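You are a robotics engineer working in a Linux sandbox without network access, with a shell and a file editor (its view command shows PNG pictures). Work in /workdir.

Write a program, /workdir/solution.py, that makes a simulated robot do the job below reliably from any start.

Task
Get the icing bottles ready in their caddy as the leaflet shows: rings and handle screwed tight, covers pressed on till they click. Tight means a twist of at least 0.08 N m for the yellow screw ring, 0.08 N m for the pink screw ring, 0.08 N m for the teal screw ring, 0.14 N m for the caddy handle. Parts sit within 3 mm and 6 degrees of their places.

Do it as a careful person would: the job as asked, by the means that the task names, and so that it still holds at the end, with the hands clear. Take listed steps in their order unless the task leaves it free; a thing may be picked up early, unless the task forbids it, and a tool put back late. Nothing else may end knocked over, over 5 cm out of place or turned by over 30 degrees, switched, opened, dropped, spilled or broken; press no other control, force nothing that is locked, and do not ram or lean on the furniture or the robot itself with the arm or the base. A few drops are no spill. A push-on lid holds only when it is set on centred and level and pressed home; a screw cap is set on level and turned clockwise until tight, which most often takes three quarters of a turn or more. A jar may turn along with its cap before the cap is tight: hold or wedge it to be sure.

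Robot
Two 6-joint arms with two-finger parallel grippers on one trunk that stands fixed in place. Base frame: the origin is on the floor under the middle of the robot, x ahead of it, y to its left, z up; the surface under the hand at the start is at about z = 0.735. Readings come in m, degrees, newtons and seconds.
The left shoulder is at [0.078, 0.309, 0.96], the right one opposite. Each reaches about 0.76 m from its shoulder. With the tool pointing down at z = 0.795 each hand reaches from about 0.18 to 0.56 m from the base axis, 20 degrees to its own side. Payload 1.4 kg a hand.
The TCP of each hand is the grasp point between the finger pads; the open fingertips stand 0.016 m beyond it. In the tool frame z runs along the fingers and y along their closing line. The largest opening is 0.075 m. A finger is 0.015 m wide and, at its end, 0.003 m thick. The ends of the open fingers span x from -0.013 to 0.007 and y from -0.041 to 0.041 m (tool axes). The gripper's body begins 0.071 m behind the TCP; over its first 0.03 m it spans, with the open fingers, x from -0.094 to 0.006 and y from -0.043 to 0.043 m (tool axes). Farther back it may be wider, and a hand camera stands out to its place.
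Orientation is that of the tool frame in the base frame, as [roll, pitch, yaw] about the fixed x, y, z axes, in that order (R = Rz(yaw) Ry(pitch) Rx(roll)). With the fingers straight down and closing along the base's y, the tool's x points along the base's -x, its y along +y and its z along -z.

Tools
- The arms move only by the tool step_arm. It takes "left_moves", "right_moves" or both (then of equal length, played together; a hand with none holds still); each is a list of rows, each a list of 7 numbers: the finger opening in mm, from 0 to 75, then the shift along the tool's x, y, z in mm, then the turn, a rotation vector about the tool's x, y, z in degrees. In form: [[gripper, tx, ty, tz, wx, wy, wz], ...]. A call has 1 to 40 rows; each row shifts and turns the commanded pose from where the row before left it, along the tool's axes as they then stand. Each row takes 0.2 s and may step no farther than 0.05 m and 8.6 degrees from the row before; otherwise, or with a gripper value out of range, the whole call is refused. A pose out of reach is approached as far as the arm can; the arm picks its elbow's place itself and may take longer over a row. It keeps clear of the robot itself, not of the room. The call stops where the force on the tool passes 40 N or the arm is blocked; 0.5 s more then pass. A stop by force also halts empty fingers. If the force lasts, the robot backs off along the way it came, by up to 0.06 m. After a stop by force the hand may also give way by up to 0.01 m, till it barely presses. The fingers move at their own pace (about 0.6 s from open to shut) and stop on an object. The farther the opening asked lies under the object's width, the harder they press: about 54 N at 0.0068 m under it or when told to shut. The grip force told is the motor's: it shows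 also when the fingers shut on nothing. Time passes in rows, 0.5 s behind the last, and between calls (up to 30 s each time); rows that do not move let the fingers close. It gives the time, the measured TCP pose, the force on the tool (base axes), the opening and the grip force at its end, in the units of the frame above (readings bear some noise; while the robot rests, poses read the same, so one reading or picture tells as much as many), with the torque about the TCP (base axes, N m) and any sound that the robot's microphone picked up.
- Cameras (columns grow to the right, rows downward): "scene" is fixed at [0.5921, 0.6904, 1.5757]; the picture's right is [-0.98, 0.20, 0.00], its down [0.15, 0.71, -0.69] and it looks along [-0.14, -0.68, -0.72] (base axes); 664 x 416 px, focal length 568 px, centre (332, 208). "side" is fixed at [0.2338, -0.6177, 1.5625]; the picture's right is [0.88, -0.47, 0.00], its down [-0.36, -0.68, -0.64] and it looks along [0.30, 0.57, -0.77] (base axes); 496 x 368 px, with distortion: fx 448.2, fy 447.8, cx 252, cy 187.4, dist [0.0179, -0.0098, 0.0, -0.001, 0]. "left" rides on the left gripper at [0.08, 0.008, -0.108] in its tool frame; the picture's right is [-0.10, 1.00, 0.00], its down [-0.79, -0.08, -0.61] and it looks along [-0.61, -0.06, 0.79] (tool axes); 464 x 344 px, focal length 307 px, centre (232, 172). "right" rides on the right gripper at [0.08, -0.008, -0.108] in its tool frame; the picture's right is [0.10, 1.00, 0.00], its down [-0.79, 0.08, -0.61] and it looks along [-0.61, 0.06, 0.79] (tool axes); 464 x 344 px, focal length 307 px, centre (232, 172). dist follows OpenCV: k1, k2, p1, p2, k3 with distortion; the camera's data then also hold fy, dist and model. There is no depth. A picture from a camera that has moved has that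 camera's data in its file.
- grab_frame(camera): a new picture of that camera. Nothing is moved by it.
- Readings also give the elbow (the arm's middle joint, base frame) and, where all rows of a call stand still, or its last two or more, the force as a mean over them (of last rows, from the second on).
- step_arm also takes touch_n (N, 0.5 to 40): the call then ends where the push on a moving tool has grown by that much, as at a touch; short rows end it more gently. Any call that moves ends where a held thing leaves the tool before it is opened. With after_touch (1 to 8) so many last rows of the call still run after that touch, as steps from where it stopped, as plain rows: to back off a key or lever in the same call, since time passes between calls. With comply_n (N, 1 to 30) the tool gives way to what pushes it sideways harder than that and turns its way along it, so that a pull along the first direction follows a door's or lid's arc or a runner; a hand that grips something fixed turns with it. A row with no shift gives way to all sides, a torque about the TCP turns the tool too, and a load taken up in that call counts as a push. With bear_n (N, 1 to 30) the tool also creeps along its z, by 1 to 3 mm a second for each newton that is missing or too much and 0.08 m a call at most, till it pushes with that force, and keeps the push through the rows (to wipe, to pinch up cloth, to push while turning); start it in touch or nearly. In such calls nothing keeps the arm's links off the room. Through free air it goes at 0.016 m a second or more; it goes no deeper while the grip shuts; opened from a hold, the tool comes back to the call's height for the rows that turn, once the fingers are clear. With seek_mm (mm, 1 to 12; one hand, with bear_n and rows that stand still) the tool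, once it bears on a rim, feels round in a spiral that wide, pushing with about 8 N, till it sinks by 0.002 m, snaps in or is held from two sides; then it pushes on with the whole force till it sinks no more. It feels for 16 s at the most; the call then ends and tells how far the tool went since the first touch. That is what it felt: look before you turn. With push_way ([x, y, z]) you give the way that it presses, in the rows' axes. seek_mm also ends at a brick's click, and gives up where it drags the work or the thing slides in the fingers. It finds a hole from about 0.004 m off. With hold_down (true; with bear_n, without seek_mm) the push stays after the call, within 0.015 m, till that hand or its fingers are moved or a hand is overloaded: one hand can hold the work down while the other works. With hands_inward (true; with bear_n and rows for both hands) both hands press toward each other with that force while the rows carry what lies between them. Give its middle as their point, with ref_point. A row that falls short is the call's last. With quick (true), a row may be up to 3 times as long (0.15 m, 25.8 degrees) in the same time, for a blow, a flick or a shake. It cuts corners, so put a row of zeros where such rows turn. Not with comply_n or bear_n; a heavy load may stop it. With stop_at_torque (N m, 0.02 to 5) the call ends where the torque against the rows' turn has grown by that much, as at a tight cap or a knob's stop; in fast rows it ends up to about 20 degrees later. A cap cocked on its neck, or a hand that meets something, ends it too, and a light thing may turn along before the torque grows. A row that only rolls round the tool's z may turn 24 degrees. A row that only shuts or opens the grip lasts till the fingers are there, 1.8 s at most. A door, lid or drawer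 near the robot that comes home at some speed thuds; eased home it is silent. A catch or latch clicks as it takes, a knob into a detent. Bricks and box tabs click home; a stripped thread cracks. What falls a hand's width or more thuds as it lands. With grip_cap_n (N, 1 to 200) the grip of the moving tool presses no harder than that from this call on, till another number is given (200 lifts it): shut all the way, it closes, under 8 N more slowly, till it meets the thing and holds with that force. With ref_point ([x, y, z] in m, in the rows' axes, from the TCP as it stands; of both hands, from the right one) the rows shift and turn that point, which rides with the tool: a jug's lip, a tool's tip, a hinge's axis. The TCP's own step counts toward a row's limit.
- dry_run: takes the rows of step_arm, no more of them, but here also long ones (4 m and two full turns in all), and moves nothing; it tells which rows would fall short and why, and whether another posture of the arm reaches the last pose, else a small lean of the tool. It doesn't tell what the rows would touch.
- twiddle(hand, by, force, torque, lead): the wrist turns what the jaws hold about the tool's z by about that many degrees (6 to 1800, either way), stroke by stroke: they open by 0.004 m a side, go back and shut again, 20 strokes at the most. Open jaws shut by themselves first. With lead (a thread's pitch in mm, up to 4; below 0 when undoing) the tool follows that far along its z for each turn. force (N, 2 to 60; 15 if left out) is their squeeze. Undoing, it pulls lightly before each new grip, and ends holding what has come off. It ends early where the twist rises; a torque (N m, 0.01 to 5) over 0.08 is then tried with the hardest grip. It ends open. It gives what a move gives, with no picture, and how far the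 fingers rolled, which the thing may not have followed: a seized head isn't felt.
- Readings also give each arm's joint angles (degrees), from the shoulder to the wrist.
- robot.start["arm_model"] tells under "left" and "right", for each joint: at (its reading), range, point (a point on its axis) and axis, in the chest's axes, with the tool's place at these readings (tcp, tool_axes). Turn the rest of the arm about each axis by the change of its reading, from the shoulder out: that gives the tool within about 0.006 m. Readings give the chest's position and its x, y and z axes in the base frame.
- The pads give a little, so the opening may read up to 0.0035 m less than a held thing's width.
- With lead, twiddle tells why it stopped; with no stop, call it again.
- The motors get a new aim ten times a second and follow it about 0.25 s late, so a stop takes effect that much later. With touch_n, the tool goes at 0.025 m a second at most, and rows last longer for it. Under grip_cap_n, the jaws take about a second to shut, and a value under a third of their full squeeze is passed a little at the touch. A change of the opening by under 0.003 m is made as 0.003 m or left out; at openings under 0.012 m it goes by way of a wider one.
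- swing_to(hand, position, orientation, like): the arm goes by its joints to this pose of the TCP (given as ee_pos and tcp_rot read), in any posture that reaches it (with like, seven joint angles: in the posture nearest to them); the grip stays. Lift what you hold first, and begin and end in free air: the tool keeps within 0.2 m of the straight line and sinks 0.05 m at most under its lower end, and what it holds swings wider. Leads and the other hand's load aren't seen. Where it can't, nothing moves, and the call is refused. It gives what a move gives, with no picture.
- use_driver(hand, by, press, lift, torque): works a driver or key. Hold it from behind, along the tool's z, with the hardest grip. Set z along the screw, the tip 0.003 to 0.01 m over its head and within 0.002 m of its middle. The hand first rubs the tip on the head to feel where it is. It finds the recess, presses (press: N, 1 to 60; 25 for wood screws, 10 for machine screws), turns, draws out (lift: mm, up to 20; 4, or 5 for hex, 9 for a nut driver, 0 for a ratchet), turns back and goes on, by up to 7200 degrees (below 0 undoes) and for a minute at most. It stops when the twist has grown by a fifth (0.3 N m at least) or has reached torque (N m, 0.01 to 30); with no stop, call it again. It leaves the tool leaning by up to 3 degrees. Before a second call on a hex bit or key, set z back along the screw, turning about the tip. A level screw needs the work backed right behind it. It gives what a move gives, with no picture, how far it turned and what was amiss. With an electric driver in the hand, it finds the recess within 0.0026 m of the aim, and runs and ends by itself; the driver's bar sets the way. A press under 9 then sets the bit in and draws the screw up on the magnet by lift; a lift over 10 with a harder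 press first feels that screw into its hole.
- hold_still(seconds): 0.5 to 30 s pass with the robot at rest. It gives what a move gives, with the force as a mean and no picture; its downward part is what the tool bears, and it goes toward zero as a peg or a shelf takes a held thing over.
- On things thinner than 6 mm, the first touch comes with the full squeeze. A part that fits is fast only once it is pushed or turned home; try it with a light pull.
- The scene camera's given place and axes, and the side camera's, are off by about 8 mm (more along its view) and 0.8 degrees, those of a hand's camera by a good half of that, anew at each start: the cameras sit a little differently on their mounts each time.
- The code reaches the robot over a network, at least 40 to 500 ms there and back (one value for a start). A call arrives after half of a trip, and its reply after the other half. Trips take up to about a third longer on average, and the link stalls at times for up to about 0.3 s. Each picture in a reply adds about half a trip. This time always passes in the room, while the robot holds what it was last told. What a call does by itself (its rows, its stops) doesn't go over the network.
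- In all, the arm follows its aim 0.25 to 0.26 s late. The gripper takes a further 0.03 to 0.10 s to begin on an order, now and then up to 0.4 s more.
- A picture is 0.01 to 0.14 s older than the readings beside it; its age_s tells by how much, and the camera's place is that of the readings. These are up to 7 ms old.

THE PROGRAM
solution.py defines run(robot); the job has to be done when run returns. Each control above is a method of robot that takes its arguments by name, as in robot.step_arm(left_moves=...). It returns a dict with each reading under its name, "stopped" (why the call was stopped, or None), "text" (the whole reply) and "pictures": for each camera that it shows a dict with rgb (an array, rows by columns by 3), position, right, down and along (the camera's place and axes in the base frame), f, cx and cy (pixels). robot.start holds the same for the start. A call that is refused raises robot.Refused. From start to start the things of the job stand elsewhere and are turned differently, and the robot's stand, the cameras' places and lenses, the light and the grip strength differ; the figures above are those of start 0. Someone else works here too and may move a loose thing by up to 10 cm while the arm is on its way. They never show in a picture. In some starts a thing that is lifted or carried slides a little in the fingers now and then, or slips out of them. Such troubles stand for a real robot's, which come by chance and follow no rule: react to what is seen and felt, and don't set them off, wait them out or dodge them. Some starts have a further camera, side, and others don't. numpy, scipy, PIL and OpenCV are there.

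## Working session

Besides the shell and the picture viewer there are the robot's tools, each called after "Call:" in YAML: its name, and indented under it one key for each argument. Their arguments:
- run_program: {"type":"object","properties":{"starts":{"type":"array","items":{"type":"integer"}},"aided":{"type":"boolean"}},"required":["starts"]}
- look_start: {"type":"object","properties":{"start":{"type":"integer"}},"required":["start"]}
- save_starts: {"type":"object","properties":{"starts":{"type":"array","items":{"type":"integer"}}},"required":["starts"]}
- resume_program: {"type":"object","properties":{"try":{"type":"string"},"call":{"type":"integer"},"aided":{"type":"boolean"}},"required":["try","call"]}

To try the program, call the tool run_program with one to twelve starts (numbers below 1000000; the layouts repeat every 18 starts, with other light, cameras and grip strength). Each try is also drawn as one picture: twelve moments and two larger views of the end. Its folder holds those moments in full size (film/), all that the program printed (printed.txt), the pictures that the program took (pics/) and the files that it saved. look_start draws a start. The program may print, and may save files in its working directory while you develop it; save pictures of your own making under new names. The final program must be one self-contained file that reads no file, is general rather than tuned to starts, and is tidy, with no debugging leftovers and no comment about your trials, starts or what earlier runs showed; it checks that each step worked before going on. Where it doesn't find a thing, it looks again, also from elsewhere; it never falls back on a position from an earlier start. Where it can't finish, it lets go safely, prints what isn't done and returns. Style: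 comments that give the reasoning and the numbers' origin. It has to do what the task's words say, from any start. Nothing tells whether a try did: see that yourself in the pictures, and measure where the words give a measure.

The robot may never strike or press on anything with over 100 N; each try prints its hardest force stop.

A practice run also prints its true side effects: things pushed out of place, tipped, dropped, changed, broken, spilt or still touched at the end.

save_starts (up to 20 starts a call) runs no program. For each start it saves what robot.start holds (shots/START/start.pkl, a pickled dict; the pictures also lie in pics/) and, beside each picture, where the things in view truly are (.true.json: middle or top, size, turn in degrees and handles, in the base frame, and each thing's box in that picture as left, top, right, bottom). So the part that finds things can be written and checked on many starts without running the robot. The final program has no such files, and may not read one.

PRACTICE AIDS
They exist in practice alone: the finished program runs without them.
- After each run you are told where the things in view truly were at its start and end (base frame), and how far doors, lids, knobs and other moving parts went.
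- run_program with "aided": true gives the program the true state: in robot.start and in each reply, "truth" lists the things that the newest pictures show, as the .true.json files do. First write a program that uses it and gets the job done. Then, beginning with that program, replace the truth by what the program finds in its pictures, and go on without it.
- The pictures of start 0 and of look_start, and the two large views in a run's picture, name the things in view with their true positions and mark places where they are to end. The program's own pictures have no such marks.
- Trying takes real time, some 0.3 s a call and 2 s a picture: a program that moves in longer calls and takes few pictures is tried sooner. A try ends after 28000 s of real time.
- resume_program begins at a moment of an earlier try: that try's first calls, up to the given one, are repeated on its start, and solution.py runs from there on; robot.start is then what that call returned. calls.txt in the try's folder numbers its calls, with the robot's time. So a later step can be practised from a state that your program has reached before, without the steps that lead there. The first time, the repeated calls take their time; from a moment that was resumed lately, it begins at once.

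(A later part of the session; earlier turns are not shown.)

```bash
cd /workdir && python3 final.py solution.py && sed -n 1,330p src/h_plan.py
```

```text
unused ['_']
undefined []
2468 lines; longest [(126, 1803), (126, 1823), (126, 1912), (126, 2048), (126, 2323), (127, 1130), (127, 1943), (128, 1113), (128, 1312), (128, 1336), (128, 1833), (128, 2263)]
# ---------------------------------------------------------------- choosing how to hold a part

# Grips across each kind: how far along its axis, the part's width there (mm) and the point of the pads.
GRIPS = {
    "bottle": [(62, 44, DEEP), (67, 44, TIP), (70, 44, EDGE)],
    "nozzle": [(12.5, 18, SHALLOW), (8, 18.1, TIP), (15, 17.5, EDGE)],
    "ring": [(11.5, 32.4, SHALLOW), (4.5, 32.4, SHALLOW), (8, 32.4, TIP), (14, 32.4, EDGE)],
    "cover": [(11.5, 24.3, SHALLOW), (5, 24.3, TIP), (17, 23.3, TIP), (23, 20, BRINK)],
    "handle": [(149, 29.8, SHALLOW), (149, 29.8, TIP), (149, 29.8, EDGE), (105, 11.9, SHALLOW), (105, 11.9, TIP),
               (45, 11.9, TIP)],
    "brush": [(56, 11.6, SHALLOW), (78, 11.4, SHALLOW), (58, 11.6, TIP)],
}
# The rests in which a part may be put down on its way, to be taken anew.
WAY_RESTS = {"bottle": (0, 1), "nozzle": (0,), "ring": (0, 2), "cover": (0, 1), "handle": (0,), "brush": (1,)}
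# Each open finger stands this far off the part: twice what the arm may land off.
FINGER_GAP = 7 * MM
# Costs are about 1 for an easy pose and 4 for a tight one. Putting a part down on the way costs DETOUR more, and a grip
# that is tight in several ways at once is AWKWARD.
DETOUR, AWKWARD = 2.5, 12
PAD_COSTS = {DEEP: 0, SHALLOW: 0, TIP: 2, EDGE: 14, BRINK: 10}


def about(part, angles):
    """Clockwise turns about the upright through a part's middle."""
    axis = shift(*part.middle)
    return axis @ turn(Z, -np.asarray(angles)) @ inv(axis)


def is_shaky(arm):
    """Whether the pads have a part only by their edges: it was taken so, or it is small and has slid across its axis."""
    slip = arm.load.parent.local[:3, 3] - PADS
    return arm.by_tips or arm.load.kind != "bottle" and norm(np.cross(slip, arm.in_hand[:3, Z])) > 5.5 * MM


def rescue_holds(bottle):
    """Further holds for a fallen bottle, good only for getting it into the open.

    They are nearer to its foot, or on its round neck, where the fingers need less room and may come from any side.
    """
    leans, from_pad = np.arange(-176, 180, 8) * DEG, shift(*np.multiply(TIP, -MM))
    along, lean = grid(np.array([8, 24, 42]) * MM, leans)
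    low = shift(0, 0, along) @ leaning(0, lean) @ from_pad
    low = low[gap_between(carried(low, BODY_BALLS), bottle.balls) > 3 * MM]
    neck = shift(0, 0, 88 * MM) @ leaning(*grid(np.arange(0, 90, 10) * DEG, leans)) @ from_pad
    fingers = carried(neck, finger_balls(23.8 * MM))
    # The neck begins 81 mm over the foot.
    neck = neck[(fingers[..., Z] - fingers[..., 3]).min(1) > 82 * MM]
    return [(pose, 44 * MM, 4, True) for pose in low] + [(pose, 23.8 * MM, 8, True) for pose in neck]


class Holds:
    """Poses of the tool relative to a part, up to a turn about the part's axis, with the part's width between the pads."""

    def __init__(self, part, holder=None):
        holds = [(shift(0, 0, along * MM) @ leaning(0, lean), width * MM, pad)
                 for along, width, pad in GRIPS[part.kind] for lean in np.arange(-180, 180, 4) * DEG]
        if part.kind == "cover":
            # Held by its ends, a cover can be taken with the hand leaning across it.
            holds += [(shift(0, 0, part.length / 2) @ turn(X, math.pi / 2), part.length, pad) for pad in (TIP, BRINK)]
        holds = [(pose @ shift(*np.multiply(pad, -MM)), width, pad) for pose, width, pad in holds]
        holds = [(pose, width, PAD_COSTS[pad], pad in (EDGE, BRINK)) for pose, width, pad in holds
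                 if gap_between(carried(pose, BODY_BALLS), part.balls) > 3 * MM
                 and gap_between(carried(pose, finger_balls(width)), part.balls[part.balls[:, 3] > 0.75 * width]) > 3 * MM]
        if part.fallen:
            holds += rescue_holds(part)
        if holder:
            # A part that is held as planned but for a few millimetres can go where it was planned to.
            planned = inv(shift(*PADS) @ part.local)
            slip = step_of(inv(shift(*PADS)) @ part.parent.local)
            near = norm(slip[:3]) < 6 * MM and norm(slip[3:]) < 12 * DEG
            holds += [(pose, holder.width, cost, is_shaky(holder))
                      for pose, cost in ((planned, 8 if near else 60), (inv(holder.in_hand), 0))]
        self.poses, self.width, self.cost, self.shaky = (np.array(column) for column in zip(*holds))
        self.square = part.kind == "bottle"


def pose_costs(arm, tools, widths, posts, lift):
    """How awkward each tool pose is, with the fingers open round a part; infinite if it can't be had or lifted from."""
    q = arm.chain.ik(tools)
    cost, room = np.full(len(q), np.inf), arm.chain.joint_room(q)
    rows = room > 2 * DEG
    room[rows] = np.minimum(room[rows], arm.chain.joint_room(arm.chain.ik(shift(0, 0, lift) @ tools[rows])) + DEG)
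    for width in set(widths):
        rows = np.nonzero((room > 2 * DEG) & (widths == width))[0]
        bulk, fingers = arm_balls(arm.chain, q[rows]), carried(tools[rows], finger_balls(width + 2 * FINGER_GAP))
        above = (height(bulk) > 2 * MM) & (height(fingers) > 0.5 * MM)
        rows, bulk, fingers = rows[above], bulk[above], fingers[above]
        gap = np.min([gap_to_posts(np.concatenate([bulk, fingers], 1), posts), height(bulk) + 2 * MM,
                      gap_to_posts(bulk, STAND) - 15 * MM], 0)
        lean = np.arccos(np.clip(-tools[rows, Z, Z], -1, 1))
        # Costs rise near things and near the joints' limits, with the hand's lean, and as its closing line slopes.
        cost[rows] = (np.where(gap > 2.5 * MM, 5 / (1 + (gap / (6 * MM)) ** 2), np.inf)
                      + 3 / (1 + (room[rows] / (5 * DEG)) ** 2)
                      + (lean / (45 * DEG)) ** 2 + 8 * tools[rows, Z, Y] ** 2 + arm.aversion(q[rows]))
    return cost


class Grips:
    """Every way in which either arm can hold a part at each of some spots. local is the part's pose at a spot.

    A thorough search goes in finer steps, and lets the closing line slope by up to 41 degrees instead of 21.
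    """

    def __init__(self, room, holds, spots, local, posts, lift, allowed=True, thorough=False):
        step, slope = (90, 0.66) if holds.square else (2, 0.66) if thorough else (10, 0.36)
        tools = local @ turn(Z, np.arange(0, 360, step) * DEG) @ holds.poses[:, None]
        from_above = (np.abs(tools[..., Z, Y]) < slope) & (tools[..., Z, Z] < 0.1)
        self.hold, spin = np.nonzero(from_above & np.reshape(allowed, (-1, 1)))
        self.spots, self.tools, self.holds = spots, tools[self.hold, spin], holds
        self.cost = self.costs_at(room, spots, self.tools, posts, lift)

    def costs_at(self, room, spots, tools, posts, lift):
        """The cost for each arm, spot and way, worked out a few thousand at a time to spare memory."""
        shape, widths = (len(spots), len(self.hold)), self.holds.width[self.hold]
        cost = np.zeros((2,) + shape)
        for first in range(0, cost[0].size, 4000):
            spot, way = np.divmod(np.arange(first, min(first + 4000, cost[0].size)), shape[1])
            cost[:, spot, way] = [pose_costs(arm, spots[spot] @ tools[way], widths[way], posts, lift) for arm in room.arms]
        return cost + self.holds.cost[self.hold] / 2

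    def by_hold(self):
        """The least cost for each arm, spot and hold."""
        return np.stack([self.cost[..., self.hold == k].min(-1, initial=np.inf) for k in range(len(self.holds.width))], -1)

    def best(self, arm, hold, spot_costs=0):
        """The cost and the tool pose of the best way for one arm and hold, counting a further cost for each spot."""
        cost = np.where(self.hold == hold, self.cost[arm] + np.reshape(spot_costs, (-1, 1)), np.inf)
        if not cost.size:
            return np.inf, None
        spot, way = np.unravel_index(cost.argmin(), cost.shape)
        return cost[spot, way], self.spots[spot] @ self.tools[way]


def free_spots(room, part, rest):
    """Spots in the open, within easy reach, for a part in one of its rests."""
    local, period = RESTS[part.kind][rest]
    cells = cells_in((0.27, -0.36), (0.63, 0.37), 0.03)
    gap = gap_to_posts(np.column_stack([cells, np.full(len(cells), 0.03)])[:, None], room.posts([part]))
    cells = cells[np.argsort(-gap + 0.02 * norm(cells[:, :2] - (0.42, 0)))[:140]]
    which, yaw = grid(np.arange(len(cells)), np.arange(0, max(period, 1), 15 if period < 360 else 20) * DEG)
    grip = apply(local, UP * GRIPS[part.kind][0][0] * MM)
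    spots = shift(*cells[which].T) @ turn(Z, yaw) @ shift(*-grip[:2])
    balls = carried(spots @ local, part.balls)
    on_map = np.clip((balls[..., :2] - WORK_AREA[0]) / CELL, 0, np.array(room.free_table.shape) - 1)
    i, j = np.moveaxis(on_map.astype(int), -1, 0)
    good = (room.free_table[i, j] > balls[..., 3] + 0.02).all(1) & (gap_to_posts(balls, room.posts([part])) > 0.02)
    # Of many spots a spread-out few will do.
    kept = np.unique(which[good])
    return spots[good & np.isin(which, kept[::math.ceil(len(kept) / 30) or 1])]


def way_stops(room, part, holds, posts):
    """For each rest that a part may be put down in, the grips at the free spots."""
    return {rest: Grips(room, holds, free_spots(room, part, rest), RESTS[part.kind][rest][0], posts, 0.015)
            for rest in WAY_RESTS[part.kind]}


def first_grips(room, part, holds, but=()):
    """The ways to take a part where it is, as if some others weren't there, and its pose once the pads have it."""
    # The hand should come straight down past a bottle's top, and has to draw the brush straight out of its stand.
    lift, posts = {"bottle": 0.055, "brush": 0.04}.get(part.kind, 0.015), room.posts([part, *but])
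    # If there is no other way, the hand comes in slanting, and a small part is taken askew: the pads turn it square.
    searches = [(False, lift, 0), (True, lift, 0), (True, 0.6 * lift, 0), (True, 0.3 * lift, 0)]
    for thorough, lift, skew in searches + [(True, 0.005, skew) for skew in (20, -20, 30, -30) if part.length < 0.04]:
        squared = about(part, skew * DEG) @ part.T
        grips = Grips(room, holds, np.eye(4)[None], squared, posts, lift, thorough=thorough)
        if grips.cost.min(initial=np.inf) < (AWKWARD if thorough else 3):
            break
    return grips, squared


class Plan:
    """The cheapest way from where a part is to its seat, if need be by way of the table; with no seat, into the open.

    For a part that lies free it gives the arm, the tool's pose and the width to grip; for a held part the tool's pose
    at which to let go, and whether that is at the seat (rest is None) or on the table.
    """

    def __init__(self, room, part, seat=None):
        holder = next((arm for arm in room.arms if arm.load is part), None)
        holds = Holds(part, holder)
        self.stack = seat.stack if seat and part.rest is None else []
        # For each arm and hold: the cost of getting it, and the least cost from there on.
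        start, onward = np.full((2, 2, len(holds.width)), np.inf)
        if holder:
            start[room.arms.index(holder), -2:] = 0
        else:
            here, squared = first_grips(room, part, holds, self.stack)
            start = here.by_hold()[:, 0]
        ends = []
        if seat:
            final = seat.grips(room, holds)
            ends, onward = [(final, 0, None)], final.by_hold()[:, 0]
        if (start + onward).min() > DETOUR + 2.5:
            # A part that is left for later must be within reach once the caddy is full, 0.14 m tall and 0.16 m across.
            full = [] if seat else [(*room.parts[0].middle[:2], *room.parts[0].middle[:2], 0.08, TABLE_Z + 0.14)]
            stops = way_stops(room, part, holds, room.posts([part]) + full)
            costs = {rest: stop.by_hold() for rest, stop in stops.items()}
            for _ in range(3):
                # It is best left in its usual rest, in which it can't roll off.
                values = {rest: (cost + (onward[:, None] if seat else 10 * rest)).min((0, 2)) + DETOUR
                          for rest, cost in costs.items()}
                for rest, cost in costs.items():
                    onward = np.minimum(onward, (cost + values[rest][:, None]).min(1, initial=np.inf))
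            ends += [(stops[rest], values[rest], rest) for rest in stops]
        self.cost = (start + onward).min()
        if np.isinf(self.cost):
            raise Trouble(f"no way was found to move the {part.name}")
        index, hold = np.unravel_index((start + onward).argmin(), start.shape)
        self.arm, self.width, self.shaky = room.arms[index], holds.width[hold], holds.shaky[hold]
        _, self.tool, self.rest = min(((*grips.best(index, hold, value), rest) for grips, value, rest in ends),
                                      key=lambda end: end[0])
        self.then = self.tool @ inv(holds.poses[hold])
        if not holder:
            self.tool = here.best(index, hold)[1]
            self.in_hand = inv(self.tool) @ squared


@contextmanager
def as_if_filled(seats):
    """Let plans see these seats' parts in their places for a while."""
    saved = [(seat.part, seat.part.parent, seat.part.local) for seat in seats]
    for seat in seats:
        seat.part.parent, seat.part.local = seat, np.eye(4)
    try:
        yield
    finally:
        for part, parent, local in saved:
            part.parent, part.local = parent, local


def in_the_way(room, seats):
    """The loose parts that can be taken now but hardly when their turn comes, and those that keep the hand from others."""
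    def cost(part, but=()):
        return first_grips(room, part, Holds(part), but)[0].cost.min(initial=np.inf)

    parts = [seat.part for seat in seats]
    loose = [part for part in parts if part.rest is not None and part.kind != "brush"]
    for part in loose:
        with as_if_filled(seats[:parts.index(part)]):
            later = cost(part)
        if later < AWKWARD:
            continue
        if cost(part) < later - 2 * DETOUR:
            yield part
        # The hand and its camera reach about 0.2 m from the fingertips.
        near = [other for other in loose if other is not part and norm(other.middle - part.middle) < 0.2]
        if cost(part, near) < later - 2 * DETOUR:
            yield from sorted(near, key=lambda other: (cost(part, [other]), norm(other.middle - part.middle)))


# For each kind, in mm over the foot of what bears it: where its foot comes to rest when it is set on, the top of what it
# has to be lowered past, and where the close fit begins.
LEVELS = {"bottle": (POCKET_FLOOR, CADDY_TOP, CADDY_TOP), "nozzle": (94, 102, 102), "ring": (92, 127.7, 95),
          "cover": (100.5, 127.7, 108), "handle": (35.4, 42, 42), "brush": (POCKET_FLOOR, CADDY_TOP, CADDY_TOP)}
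# The threads, as felt and seen: the turn from being set on to their end (deg), and how far that draws the part down (mm).
THREADS = {"ring": (1695, 8.6), "handle": (1440, 5.4)}
# About as far as a hand can turn in the grip that it carried the part in.
FIRST_STROKE = 50 * DEG
# The fits leave under 1 mm of play and have no chamfer, and the arm lands up to 3 mm off. So these parts go in tilted (deg),
# with the low edge of the foot (mm from the axis) set back (mm) from the wall that it will be slid against.
LEAD_IN = {"bottle": (9, 26.5, 4.5), "brush": (12, 5.5, 2.5), "nozzle": (10, 8.3, -2.2)}


class Seat(Frame):
    """Where a part belongs, on the caddy or on a bottle. It is lowered into it from depth above; the close fit begins at rim.

    stack is what stands beneath it. turned is how far the part has been screwed on, and pushed how much of that
    was against the thread's end. fast tells that it needs no more screwing or pressing.
    """

    def __init__(self, part, parent, at=(0, 0), stack=()):
        level, top, rim = np.multiply(LEVELS[part.kind], MM)
        super().__init__(shift(*np.multiply(at, MM), level), parent)
        self.part, self.depth, self.rim, self.stack = part, top - level, rim - level, list(stack)
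        self.thread, self.travel = np.multiply(THREADS.get(part.kind, (0, 0)), (DEG, MM))
        self.turned, self.pushed, self.fast = 0.0, 0.0, False

    @property
    def filled(self):
        return self.part.parent is self

    def leads(self, tools):
        """For tool poses relative to the seat: each way to tilt the part for its entry, and the slide that goes with it."""
        tilt, edge, back = LEAD_IN[self.part.kind]
        # A bottle leads with a corner. Round parts tilt about the closing line, round which they are also least surely known.
        square = self.part.kind == "bottle"
        angles = np.radians([45, 135, 225, 315] if square else [90, -90])
        ways = turn(Z, np.add.outer(angles, bearing(tools[..., :3, Y]) * (not square)))
        tilted = shift((edge - back) * MM) @ turn(Y, tilt * DEG) @ shift(-edge * MM)
        return ways @ tilted @ inv(ways), ways @ shift(back * MM) @ inv(ways)

    def grips(self, room, holds):
        """The fingers have to stay above the part's foot, and a hand near level can't be lined up by its wrist."""
        fingers = carried(holds.poses, finger_balls(0.02))
        upright = (-holds.poses[:, Z, Z] > (-0.1 if self.part.kind == "handle" else 0.4)) & (np.abs(holds.poses[:, Z, Y]) < 0.2)
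        allowed = upright & ((fingers[..., Z] - fingers[..., 3]).min(1) > 0.5 * MM)
        posts, lift = room.posts([self.part] + self.stack), self.depth + 0.01
        grips = Grips(room, holds, self.T[None], np.eye(4), posts, lift, allowed)
        if self.thread:
            # What is screwed on gets its first turn in the same grip, so that the thread has it when the fingers open.
            turned = grips.costs_at(room, self.T @ turn(Z, -FIRST_STROKE * np.array([0.5, 1])), grips.tools, posts, 0)
            grips.cost = np.maximum(grips.cost, turned.max(1, keepdims=True))
        if self.part.kind in LEAD_IN:
            rim = self.T[None] @ shift(0, 0, self.rim)
            tilted = [grips.costs_at(room, rim, lead @ grips.tools, posts, 0.015) for lead in self.leads(grips.tools)[0]]
            grips.cost = np.maximum(grips.cost, np.min(tilted, 0))
        grips.cost += 12 * holds.shaky[grips.hold]
        return grips


def seats_in_order(parts):
    """The leaflet's steps: bottles, nozzles, rings, covers, handle, brush. Nozzles and covers fit any bottle."""
    kinds = {kind: [part for part in parts if part.kind == kind] for kind in RESTS}
    caddy, bottles = kinds["caddy"][0], {part.colour: part for part in kinds["bottle"]}
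    # The far bottle is served first, while nothing yet stands on those before it.
    colours = sorted(bottles, key=lambda colour: -apply(caddy.T, np.r_[POCKETS[colour], 0] * MM)[X])
    seats = [Seat(bottles[colour], caddy, POCKETS[colour]) for colour in colours]
    stacks = [[bottles[colour]] for colour in colours]
    for layer in (kinds["nozzle"], sorted(kinds["ring"], key=lambda ring: colours.index(ring.colour)), kinds["cover"]):
        for part, stack in zip(layer, stacks):
            seats.append(Seat(part, stack[0], stack=stack))
            stack.append(part)
    return seats + [Seat(kinds["handle"][0], caddy), Seat(kinds["brush"][0], caddy, BRUSH_HOLE)]
```

```bash
cd /workdir && cat src/i_work.py
```

```text
# ---------------------------------------------------------------- looking at the work

class Lost(Trouble):
    """A part isn't where it was believed to be."""

    def __init__(self, part):
        super().__init__(f"the {part.name} is not where it was")
        self.part = part


# An outline that is in its right place is mostly borne out by 0.25 to 0.7; on the bare table by under 0.1.
BORNE_OUT, REFUTED = 0.17, 0.09


def examine(room, pictures, parts, reaches=(12, 8, 5, 3, 2)):
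    """Fit parts to pictures. Returns for each how well its outline is borne out, 0 to 1; 0.2 if it is out of sight."""
    pairs = [(pic, part) for part in parts for pic in pictures]
    support = fit(pairs, room.bodies, reaches)
    say_fit(room, pairs, support)
    points = np.reshape([(s.sum(), len(s)) for s in support], (len(parts), -1, 2)).sum(1)
    return dict(zip(parts, (points[:, 0] + 2) / (points[:, 1] + 10)))


def loosen(arm):
    """Let fits slide and swivel the held part between the pads, from where it is now."""
    arm.load.parent.expect((2.5, 0.3, 2.5), (0.7, 2.5, 0.7))


def find_in_hand(room, arm, pictures, setting=()):
    """Find how the held part sits between the pads, after fitting the hand and the parts of the setting round it.

    It may have slid by more than the edges on it are apart, so its fit is started from several poses.
    """
    part, grip, bodies = arm.load, arm.load.parent, room.bodies
    if arm.width < arm.load_width - 5 * MM:
        raise Lost(part)
    if setting:
        arm.tool.sigma[:3] = 1.5 * MM
        fit([(pic, body) for body in (arm.tool, *setting) for pic in pictures], bodies, (12, 8, 5, 3, 2))
    lever = norm(apply(part.local, part.balls[:, :3])).max() + 0.02
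    across, along, swivel = np.eye(6)[[0, 2, 4]] * np.array([[MM], [MM], [MM / lever]])
    steps = [k * way for way in (across, along, swivel) for k in (-8, -4, 4, 8)] + [0 * swivel, -12 * swivel, 12 * swivel]
    for scale in (1, 2.5):
        start, tries = grip.local, []
        with held_fast(pic.frame.parent for pic in pictures):
            for step in steps:
                grip.local = start @ nudge(scale * step)
                support = np.concatenate(fit([(pic, part) for pic in pictures], bodies, (8, 5, 3, 2)))
                # Chance edges bear an outline out by about 0.12. Slips are rare, but of any size.
                tries.append(((support - 0.12).sum() - 2 * np.log1p((grip.offset() / grip.sigma) ** 2 / 4).sum(), grip.local))
        grip.local = max(tries, key=lambda entry: entry[0])[1]
        if (np.abs(grip.offset()) > 1.5 * grip.sigma).any():
            loosen(arm)
        support = examine(room, pictures, [part, arm.tool, *setting], (3, 2))
        if support[part] > BORNE_OUT:
            break
    say('  in hand', step_of(inv(shift(*PADS)) @ grip.local) / U6, 'width %.1f' % (arm.width / MM), '%.2f' % support[part])
    return support


def clear_route(room, arm, q):
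    """The legs of a way to a posture that keeps clear of the other arm, or None."""
    if np.abs(q - arm.q).max() < 2 * DEG:
        return []
    try:
        return room.route(arm, q, shy=True)
    except Trouble:
        return None


def lookouts(room, arm, seat, points, postures, count):
    """One or two postures in which the other hand's camera sees both sides of a part, at some points on its axis.

    They keep clear of the arm in the given postures, and look across the line of sight of its camera and of each other.
    """
    other, target = arm.partner, points.mean(0)
    other.opening = FULL_OPENING
    q, eyes = room.views(other, target, 120, np.arange(0.18, 0.56, 0.03))
    moves = 0.4 * np.abs(q - other.q).max(1) + 0.7
    seen = apply(inv(other.T @ other.camera.local), target)
    if other.width > 0.07 and (np.abs(seen[:2] * 307 - np.array([0, -45]) * seen[Z]) < 45 * seen[Z]).all():
        q, eyes, moves = np.vstack([q, other.q]), np.vstack([eyes, apply(other.T, other.camera.local[:3, 3])]), np.r_[moves, 0]
    distance, way = norm(eyes - target), unit(eyes - target)
    sides = points[:, None, None] + np.array([-1, 1])[:, None, None] * unit(np.cross(way, UP)) * seat.part.spans[0, 2]
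    hiders = [part for part in room.parts[1:] if part not in [seat.part] + seat.stack] + [arm.tool]
    shown = unhidden(np.broadcast_to(eyes, sides.shape).reshape(-1, 3), sides.reshape(-1, 3), hiders, 2 * MM)
    shown = shown.reshape(-1, len(q))
    line = np.concatenate([target + way[:, None] * np.arange(0.035, 0.2, 0.012)[:, None], np.zeros((len(q), 14, 1))], 2)
    behind_arm = ramp(-gap_between(line, arm_balls(arm.chain, arm.q)), -0.015, 0.005)
    # The hand's own camera doesn't see the handle's foot, so there its direction doesn't matter.
    own = unit(apply(arm.T, arm.camera.local[:3, 3]) - target) * (seat.part.kind != "handle")
    # The best views are near, across the other camera's, about 25 degrees over level, unhidden and soon reached.
    cost = (distance / 0.1 + 3 * (way @ own) ** 2 + 6 * (way[:, Z] - 0.4) ** 2 + 6 * (1 - shown.mean(0)) + 4 * behind_arm
            + moves + other.aversion(q))
    busy, sectors, best = bulk_of(arm, postures).reshape(-1, 4), np.round(bearing(way) / (10 * DEG)), []
    for sector in np.unique(sectors):
        rows = np.nonzero(sectors == sector)[0]
        rows = rows[np.argsort(cost[rows])][:60]
        best += islice((k for k in rows if gap_between(busy, bulk_of(other, q[k])) > ARM_GAP + 6 * MM), 1)
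    choices = [(count * cost[k] + 12 * (count - 1), [k]) for k in best]
    if count > 1:
        choices += [(cost[i] + cost[k] + 0.6 / (math.sin(bearing(way[i]) - bearing(way[k])) ** 2 + 0.01), [i, k])
                    for i, k in combinations(best, 2)]
    barred = set()
    for _, chosen in sorted(choices):
        if barred.isdisjoint(chosen):
            barred.update(k for k in chosen if clear_route(room, other, q[k]) is None)
        if barred.isdisjoint(chosen):
            for k in chosen: say('  watch d %.2f angle %.0f az %.0f elev %.0f shown %.2f arm %.1f cost %.1f' % (distance[k], np.arccos(way[k] @ own) / DEG, bearing(way[k]) / DEG, np.arcsin(way[k, Z]) / DEG, shown[:, k].mean(), behind_arm[k], cost[k]))
            return q[chosen]
    raise Trouble("the other hand found no place to watch from")


def look_at_seat(room, arm, seat, views):
    """Fit a part that is at or over its seat, and what bears the seat, to pictures from both hands. Returns its support."""
    other, caddy, pictures = arm.partner, room.parts[0], []
    for q in in_order(other, views):
        legs = clear_route(room, other, q)
        if legs:
            room.follow(other, legs)
        if legs is not None:
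            pictures.append(other.snap())
    pictures.append(arm.snap())
    caddy.parent.expect((1, 1, 0.2), (0, 0, 0.6))
    setting = [caddy] + seat.stack
    support = find_in_hand(room, arm, pictures, setting) if arm.load else examine(room, pictures, [seat.part] + setting)
    if support[caddy] < REFUTED:
        raise Lost(caddy)
    return support[seat.part]


def borne_by(part, base):
    """Whether a part is the base or sits on it, directly or by way of others."""
    return part is base or isinstance(part, Frame) and borne_by(part.parent, base)


def find_again(room, part):
    """Look for a part near where it last was, then all over the table, in any way that it may rest."""
    last = part.middle
    riders = [other for other in room.parts if borne_by(other, part)]
    others = [other for other in room.parts if other not in riders and all(other is not arm.load for arm in room.arms)]
    # Until it is found it may stand anywhere within the 10 cm by which things get moved.
    room.doubts = [(*last[:2], *last[:2], 0.1 + part.width / 2, top_of(riders))]
    pictures = []
    for low, high, count in ((last - 0.13, last + 0.13, 4), (last - 0.16, last + 0.16, 4), (*SEARCH_AREA, 14)):
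        pictures += look_over(room, cells_in(low, high, 0.03), count, [pic.eye for pic in pictures])
        with held_fast(pic.frame.parent for pic in pictures):
            found = candidates(pictures, part.kind, part.colour, others, range(len(RESTS[part.kind])))
        say('  find', part.name, [('%.2f' % s, p.rest, p.middle / MM) for s, p in found[:3]], tstr(room.arms[0].robot, part))
        # What the map has as a fixture isn't it, and a find far off has to be a clear one.
        found = [(score - 0.15 * ramp(norm(find.middle - last), 0.15, 0.3), find) for score, find in found
                 if part.kind == "brush" or gap_to_posts(np.r_[find.middle[:2], TABLE_Z, 0][None], room.fixtures) > 0]
        score, find = max(found, key=lambda entry: entry[0], default=(0, None))
        if score > ENOUGH[part.kind]:
            room.doubts, part.fresh, spot = [], True, find.parent.local
            if part.kind == "caddy":
                # With bottles in it the caddy looks much the same after a third of a turn.
                angle = bearing((inv(part.parent.local) @ spot)[:3, X])
                spot = spot @ turn(Z, wrap(angle, 120 * DEG) - angle)
            return part.lay(spot, find.rest)
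    raise Trouble(f"the {part.name} was not found again")


# ---------------------------------------------------------------- taking and leaving parts

# The grip (N) for carrying and for setting in. Small round parts creep out of a hard grip, so it is kept light until they
# have to be steered against something. The handle and a fallen bottle are carried level by one end, which takes the hardest.
HARDEST = 50
SQUEEZE = {"bottle": (30, 30), "nozzle": (12, 20), "ring": (12, 25), "cover": (12, 25), "handle": (HARDEST, HARDEST),
           "brush": (12, 25)}


def above(arm, T, distance):
    """The postures from a tool pose straight up."""
    return raised(arm.chain, arm.chain.ik(T), T[Z, 3] + distance)


def rise(arm, distance):
    """Lift the hand straight up."""
    path = raised(arm.chain, arm.q, arm.T[Z, 3] + distance)
    return len(path) > 1 and arm.drive(paced(arm.chain, path, 0.5))


def top_of(parts):
    return max(post[5] for part in parts for post in part.posts)


def reach_for(room, arm, part, tool, width, stack=()):
    """Bring the open fingers round a part from above, correcting the aim by pictures. Returns the aim in the part's frame."""
    hold = inv(part.T) @ tool
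    arm.opening = min(width + 2 * FINGER_GAP, FULL_OPENING)
    clear = top_of([part, *stack]) - TABLE_Z - height(carried(tool, finger_balls(arm.opening)))
    path = above(arm, tool, clear + 0.018)
    room.make_way(arm, path)
    room.travel(arm, path[-1])
    part.shade()
    # The aim is put right while the fingertips are still over the part, and once more when they are beside it.
    for look, level in enumerate((max(clear + 3 * MM, 8 * MM), 8 * MM, None)):
        if part.rest is not None:
            part.parent.expect((2, 2, 0.3), part.parent.sigma[3:] / DEG)
        support = examine(room, [arm.snap()], [part, *stack], (6, 4, 2) if look else (12, 8, 5, 3, 2))[part]
        # What was found only just now, or sits in the caddy, gets the benefit of the doubt.
        if support < (REFUTED if look or part.rest is None or part.fresh else BORNE_OUT):
            raise Lost(part)
        if level and not arm.go(shift(0, 0, level) @ part.T @ hold, 0.4, learn=True) and arm.stopped:
            raise Trouble(f"the hand was stopped on its way to the {part.name}: {arm.reply['stopped']}")
    part.fresh = False
    # The shoulder now and then sticks or jumps by some millimetres; what it did wrong is allowed for the next time.
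    for slack in np.array([3.2, 3.8, 4.5]) * MM:
        arm.line_up(part.T @ hold, PADS, 1.2 * MM)
        arm.drop(shift(0, 0, -MM) @ part.T @ hold, PADS, learn=True)
        miss = apply(part.T @ hold, PADS) - apply(arm.T, PADS)
        say('  at', miss / MM, arm.force)
        if norm(miss[:2]) < slack + MM and abs(miss[Z]) < (8 * MM if part.kind == "bottle" and not part.fallen else slack):
            return hold
    raise Trouble(f"the fingers did not get round the {part.name}")


def grip(arm, width, squeeze):
    """Shut the fingers, and tell whether they met something of this width. The pads give by up to 3.5 mm."""
    arm.set_fingers(0, grip_cap_n=squeeze)
    if squeeze > 24 or abs(arm.width - width + MM) > 2 * MM: say('  grip width %.1f of %.1f force %.1f' % (arm.width / MM, width / MM, arm.reply[arm.hand + '_grip_force']))
    return abs(arm.width - width + MM) < 3.5 * MM


def pick_up(room, part, plan):
    """Take a part as planned, lift it, and see how it sits between the pads."""
    arm = plan.arm
    say('pick', part.name, arm.hand, 'lean %.0f cost %.1f rest %s' % (np.arccos(-plan.tool[Z, Z]) / DEG, plan.cost, plan.rest))
    hold = reach_for(room, arm, part, plan.tool, plan.width, plan.stack)
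    if not grip(arm, plan.width, HARDEST if part.fallen else SQUEEZE[part.kind][0]):
        raise Lost(part)
    # The pads centre the part and square it up; it keeps only its offset in their plane.
    pads = shift(*PADS)
    offset = step_of(inv(arm.T @ pads) @ part.T @ hold @ pads) * (1, 0, 1, 0, 1, 0)
    part.attach(Frame(pads @ nudge(offset), arm.tool), inv(pads) @ plan.in_hand)
    arm.load, arm.load_width, arm.by_tips = part, arm.width, plan.shaky
    loosen(arm)
    rise(arm, 0.05)
    find_in_hand(room, arm, [arm.snap()])


def open_fingers(arm):
    arm.set_fingers(min(FULL_OPENING, arm.width + 2 * FINGER_GAP))


def withdraw(arm, parts):
    """Lift the open fingers clear of the parts."""
    rise(arm, top_of(parts) - arm.T[Z, 3] + 0.035)


def put_down(room, arm, plan):
    """Set the held part on the table as planned, let go, and check that it has stayed there."""
    part = arm.load
    room.travel(arm, above(arm, plan.tool, 0.018)[-1])
    find_in_hand(room, arm, [arm.snap()])
    goal = plan.then @ inv(arm.in_hand)
    arm.go([shift(0, 0, 6 * MM) @ goal, shift(0, 0, -3 * MM) @ goal], 0.15)
    say('  put down', step_of(part.T @ inv(plan.then))[3:] / DEG, (part.T - plan.then)[:3, 3] / MM, arm.force)
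    lies = RESTS[part.kind][plan.rest][0][X, Z] > 0.5
    part.lay(shift(*part.T[:2, 3], TABLE_Z) @ turn(Z, bearing(part.T[:3, Z if lies else X])), plan.rest)
    arm.load = None
    open_fingers(arm)
    withdraw(arm, [part])
    if examine(room, [arm.snap()], [part])[part] < REFUTED:
        raise Lost(part)


def next_aside(room, seats):
    """The part to move into the open next, with its plan, or None. Two moves of a part are all that can help."""
    for arm in room.arms:
        if arm.load:
            return None if arm.load is seats[0].part else (arm.load, Plan(room, arm.load))
    for part in in_the_way(room, seats):
        if room.moved.count(part) < 2:
            with suppress(Trouble):
                return part, Plan(room, part)
    return None


def make_room(room, seats):
    """Move into the open whatever is in the way. A part that is held out of its turn goes there too."""
    for part, plan in iter(lambda: next_aside(room, seats), None):
        say('  aside', part.name, part.middle / MM, plan.then[:3, 3] / MM)
        if plan.arm.load:
            room.moved.append(part)
            put_down(room, plan.arm, plan)
        else:
            pick_up(room, part, plan)


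def fetch(room, seat):
    """Take a part, by way of the table if need be, until it is held in a way that suits its seat."""
    for _ in range(10):
        plan = Plan(room, seat.part, seat)
        if not plan.arm.load:
            pick_up(room, seat.part, plan)
        elif plan.rest is None:
            return plan
        else:
            put_down(room, plan.arm, plan)
    raise Trouble(f"the {seat.part.name} could not be turned into a fitting grip")


# ---------------------------------------------------------------- setting a part into its seat

# Where to aim (mm, ahead and to the left of the hand) on each try, in case the pictures are off in the same way each time.
AIMS = [(0, 0), (0, 0), (-1.5, 0), (1.5, 0), (0, 1.5), (0, -1.5)]


def lead_in(room, arm, seat, planned, heading):
    """The tilted pose relative to the upright one, and the slide toward the wall, in the direction that suits the arm."""
    if seat.part.kind not in LEAD_IN:
        return np.eye(4), np.eye(4)
    leads, slides = seat.leads(planned)
    widths, posts = np.full(len(leads), arm.width), room.posts([seat.part] + seat.stack)
    as_held, as_planned = (pose_costs(arm, seat.T @ shift(0, 0, seat.rim) @ leads @ hold, widths, posts, 0.015)
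                           for hold in (inv(arm.in_hand), planned))
    # On meeting something a leaning hand gives way forward, which helps a slide that goes forward too.
    forward = (turn(Z, -heading) @ slides)[:, X, 3] * (seat.part.kind != "bottle")
    best = (np.minimum(as_held, as_planned + 10) - 300 * forward).argmin()
    say('  lead', best, as_held, as_planned)
    return leads[best], slides[best]


def hover(room, arm, seat, entry, views):
    """Set the held part just above the entry pose, as seen from several sides."""
    for last in (False, False, False, True):
        look_at_seat(room, arm, seat, views)
        off = step_of(inv(entry.T) @ arm.load.T)
        say('  over', off / U6)
        if last or norm(off[:2]) < 3 * MM and 3 * MM < off[Z] < 12 * MM and norm(off[3:]) < 1.5 * DEG:
            return
        arm.go(shift(0, 0, 7 * MM) @ entry.T @ inv(arm.in_hand), 0.3, learn=True)


def enter(room, arm, seat, aim, lead, slide, views):
    """Lower the part from where it hovers. Returns whether it got past the rim and down."""
    part, from_part = arm.load, inv(arm.in_hand)

    def tool(level, pose=np.eye(4)):
        return seat.T @ aim @ shift(0, 0, level) @ pose @ from_part

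    if seat.depth > seat.rim:
        # The nozzle's cone leads the way.
        arm.go(tool(seat.rim + 6 * MM), 0.15, learn=True)
    elif part.kind != "bottle":
        foot = arm.in_hand[:3, 3]
        arm.line_up(tool(seat.rim - MM, lead), foot, 0.5 * MM)
        arm.drop(tool(seat.rim - 3 * MM, lead), foot)
        say('  dropped', step_of(inv(seat.T @ shift(0, 0, seat.rim) @ lead) @ part.T) / U6, arm.force, tstr(arm.robot, part, True))
    if part.kind in LEAD_IN:
        if part.kind == "bottle":
            arm.go([tool(seat.rim + 2 * MM, lead), tool(seat.rim - 4 * MM, lead)], 0.1)
        arm.go([tool(seat.rim - 5 * MM, slide @ slide @ lead), tool(max(seat.rim - 11 * MM, -MM), slide)], 0.15)
        say('  slid', step_of(inv(seat.T) @ part.T) / U6, arm.force, tstr(arm.robot, part, True))
        if (part.T - seat.T)[Z, 3] > seat.rim - 1.5 * MM:
            return False
    arm.go(tool(-2 * MM), 0.1)
    arm.press(3)
    say('  entered', step_of(inv(seat.T) @ part.T) / U6, arm.force, tstr(arm.robot, part, True))
    loosen(arm)
    look_at_seat(room, arm, seat, views)
    off = step_of(inv(seat.T) @ part.T)
    say('  seen', off / U6)
    # A part that has missed stands on the rim, or on the tip of the nozzle, far higher than these limits.
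    return off[Z] < {"ring": 6 * MM, "cover": 6 * MM}.get(part.kind, seat.rim * 0.55) and norm(off[:2]) < 7 * MM


def insert(room, seat, plan):
    """Carry the held part to its seat and set it in. The fingers stay shut."""
    arm, part = plan.arm, seat.part
    seat.local = seat.local @ turn(Z, bearing((inv(seat.T) @ plan.then)[:3, X]))
    planned, meant = inv(seat.T) @ plan.tool, seat.T
    heading = bearing(planned[:3, Y]) - math.pi / 2
    lead, slide = lead_in(room, arm, seat, planned, heading)
    entry = Frame(shift(0, 0, seat.depth) @ lead, seat)
    path = np.vstack([above(arm, plan.tool, seat.depth + 0.06)[::2], above(arm, entry.T @ inv(arm.in_hand), 0.018)])
    room.make_way(arm, path)
    room.travel(arm, path[-1])
    arm.set_fingers(0, grip_cap_n=SQUEEZE[part.kind][1])
    # What has to show is the part's foot and what it goes on. For what the nozzle's cone guides, one view mostly does.
    points = np.vstack([apply(seat.T, UP * seat.depth), apply(part.T, UP * np.array([[2], [8], [16]]) * MM)])
    for attempt, (ahead, left) in enumerate(np.multiply(AIMS, MM)):
        views = lookouts(room, arm, seat, points, path, 1 if seat.depth > seat.rim and not attempt else 2)
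        hover(room, arm, seat, entry, views)
        if enter(room, arm, seat, turn(Z, heading) @ shift(ahead, left) @ turn(Z, -heading), lead, slide, views):
            part.attach(seat, np.eye(4), 0.6, (0.7, 0.7, 1.5 * (part.kind == "bottle")))
            arm.load, seat.turned, seat.pushed, seat.fast = None, 0.0, 0.0, not seat.thread and part.kind != "cover"
            return
        say('  NO ENTRY')
        arm.partner.bad_goals += list(views)
        short = (part.T - entry.T)[Z, 3]
        rise(arm, 0.008 - short)
        loosen(arm)
        # If the part never got down to the rim the posture is at fault, and if the caddy gives way the hand is pushing
        # on something. Aiming anew helps with neither.
        if short > 5 * MM or is_shaky(arm) or norm((seat.T - meant)[:2, 3]) > 6 * MM:
            break
    raise Trouble(f"the {part.name} did not go in")


# ---------------------------------------------------------------- screwing and pressing

# With this squeeze (N) the pads slip at about 0.3 N m: over twice what is asked, and under the 0.4 N m that turns the caddy.
TWIST_SQUEEZE = {"ring": 15, "handle": 22}
# A running thread reads as up to 0.12 N m, one at its end as 0.2 to 0.4, or as less while the pads creep.
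RUNNING, TIGHT = 0.125, 0.16
# A thread goes from running to the pads' slip within about 30 degrees, so two such bits take it all the way.
BIT = 20 * DEG
# A cover clicks at 20 to 25 N.
PRESSES = (22, 26, 30, 34)


def regrip(room, seat):
    """Put open fingers round a part in its seat, where the hand can turn it farthest with ease. Returns arm, hold and angle."""
    part = seat.part
    along, width, pad = GRIPS[part.kind][0]
    headings, options = np.arange(180, -180, -5) * DEG, []
    posts, grip_point = room.posts([part] + seat.stack), apply(part.T, UP * along * MM)
    for arm in room.arms:
        for lean in np.arange(0, 61, 5) * DEG:
            tools = shift(*grip_point) @ leaning(headings, lean) @ shift(*np.multiply(pad, -MM))
            cost = pose_costs(arm, tools, np.full(len(tools), width * MM), posts, 0.02)
            for steps in (6, 10, 14, 18, 24, 30) if seat.thread else (1,):
                worst = np.lib.stride_tricks.sliding_window_view(cost, steps + 1).max(1)
                options.append((worst.min() + 30 / steps, arm, tools[worst.argmin()], steps * 5 * DEG))
    cost, arm, tool, angle = min(options, key=lambda option: option[0])
    say('  regrip', arm.hand, 'lean %.0f angle %.0f cost %.1f' % (np.arccos(-tool[Z, Z]) / DEG, angle / DEG, cost))
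    if np.isinf(cost):
        raise Trouble(f"no way was found to grip the {part.name} in its place")
    room.make_way(arm, arm.chain.ik(about(part, np.linspace(0, angle, 8)) @ tool))
    return arm, reach_for(room, arm, part, tool, width * MM, seat.stack), angle


def stroke(arm, seat, angle):
    """Turn the gripped part by an angle, or until it is tight. Near the thread's end it goes in short bits.

    It counts as tight once the hand has gone on for two such bits against a hard twist. Pads that slip creep off
    the part, so the stroke ends when they begin to.
    """
    part, start, done, creeping = seat.part, arm.T, 0.0, False
    while done < angle - DEG and not seat.fast and not creeping:
        bit = min(angle - done, BIT if seat.pushed else max(BIT, seat.thread - 2 * BIT - seat.turned))
        turns = about(part, np.linspace(done, done + bit, 2 + int(bit / (5 * DEG)))[1:])
        goals = shift(0, 0, (arm.T - start)[Z, 3]) @ turns @ start
        if not arm.go(goals, 0.8, bear=2):
            raise Trouble(f"turning the {part.name} was stopped: {arm.reply['stopped']}")
        done, seat.turned = done + bit, seat.turned + bit
        part.local = part.prior = shift(*part.local[:2, 3], -seat.travel * min(1, seat.turned / seat.thread))
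        # The twist shows in the wrist's torque, and in how far the soft wrist trails: 0.15 N m a degree.
        trail = step_of(arm.T @ inv(goals[-1]))[5]
        twist = (arm.reply[arm.hand + "_wrist_torque"][Z] + 0.15 * trail / DEG) / 2
        say('   turn %.0f trail %.1f M %.2f twist %.2f' % (seat.turned / DEG, trail / DEG, arm.reply[arm.hand + "_wrist_torque"][Z], twist), (goals[-1] - arm.T)[:3, 3] / MM, tstr(arm.robot, part, True), tstr(arm.robot, seat.parent, True)[-17:], arm.reply.get('heard') or '')
        creeping = (seat.pushed or twist > RUNNING) and norm((goals[-1] - arm.T)[:2, 3]) > 2.7 * MM
        seat.pushed = seat.pushed + min(bit, BIT) if twist > TIGHT or creeping else seat.pushed * (twist > RUNNING)
        seat.fast = seat.pushed > 1.7 * BIT
    arm.drive([arm.q])
    return done


def screw(room, seat):
    """Turn a part stroke by stroke, gripping it anew each time, until it is tight. Returns the arm that did it."""
    part = seat.part
    arm, hold, angle = regrip(room, seat)
    give_up = max(seat.turned, seat.thread) + 400 * DEG
    while not seat.fast:
        if seat.turned > give_up or not grip(arm, GRIPS[part.kind][0][1] * MM, TWIST_SQUEEZE[part.kind]):
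            raise Trouble(f"the {part.name} did not come tight")
        done = stroke(arm, seat, angle)
        open_fingers(arm)
        if not seat.fast:
            arm.go(about(part, np.linspace(done, 0, 16)[1:]) @ part.T @ hold, 1.0, learn=True)
    return arm


def press_home(arm, seat, forces):
    """Press the gripped cover down, harder each time, until it clicks. That is done by friction, so with the hardest grip."""
    if not grip(arm, GRIPS["cover"][0][1] * MM, HARDEST):
        return
    start = arm.T
    for force in forces:
        arm.press(force)
        say('   press', force, (arm.T - start)[:3, 3] / MM, step_of(arm.T @ inv(start))[3:] / DEG, tstr(arm.robot, seat.part, True), arm.reply.get('heard'), arm.reply['stopped'])
        seat.fast = any(word in str(arm.reply.get("heard")) for word in ("snap", "click"))
        if seat.fast or arm.stopped:
            break
        arm.go(shift(0, 0, (arm.T - start)[Z, 3]) @ start, 0.1)
```

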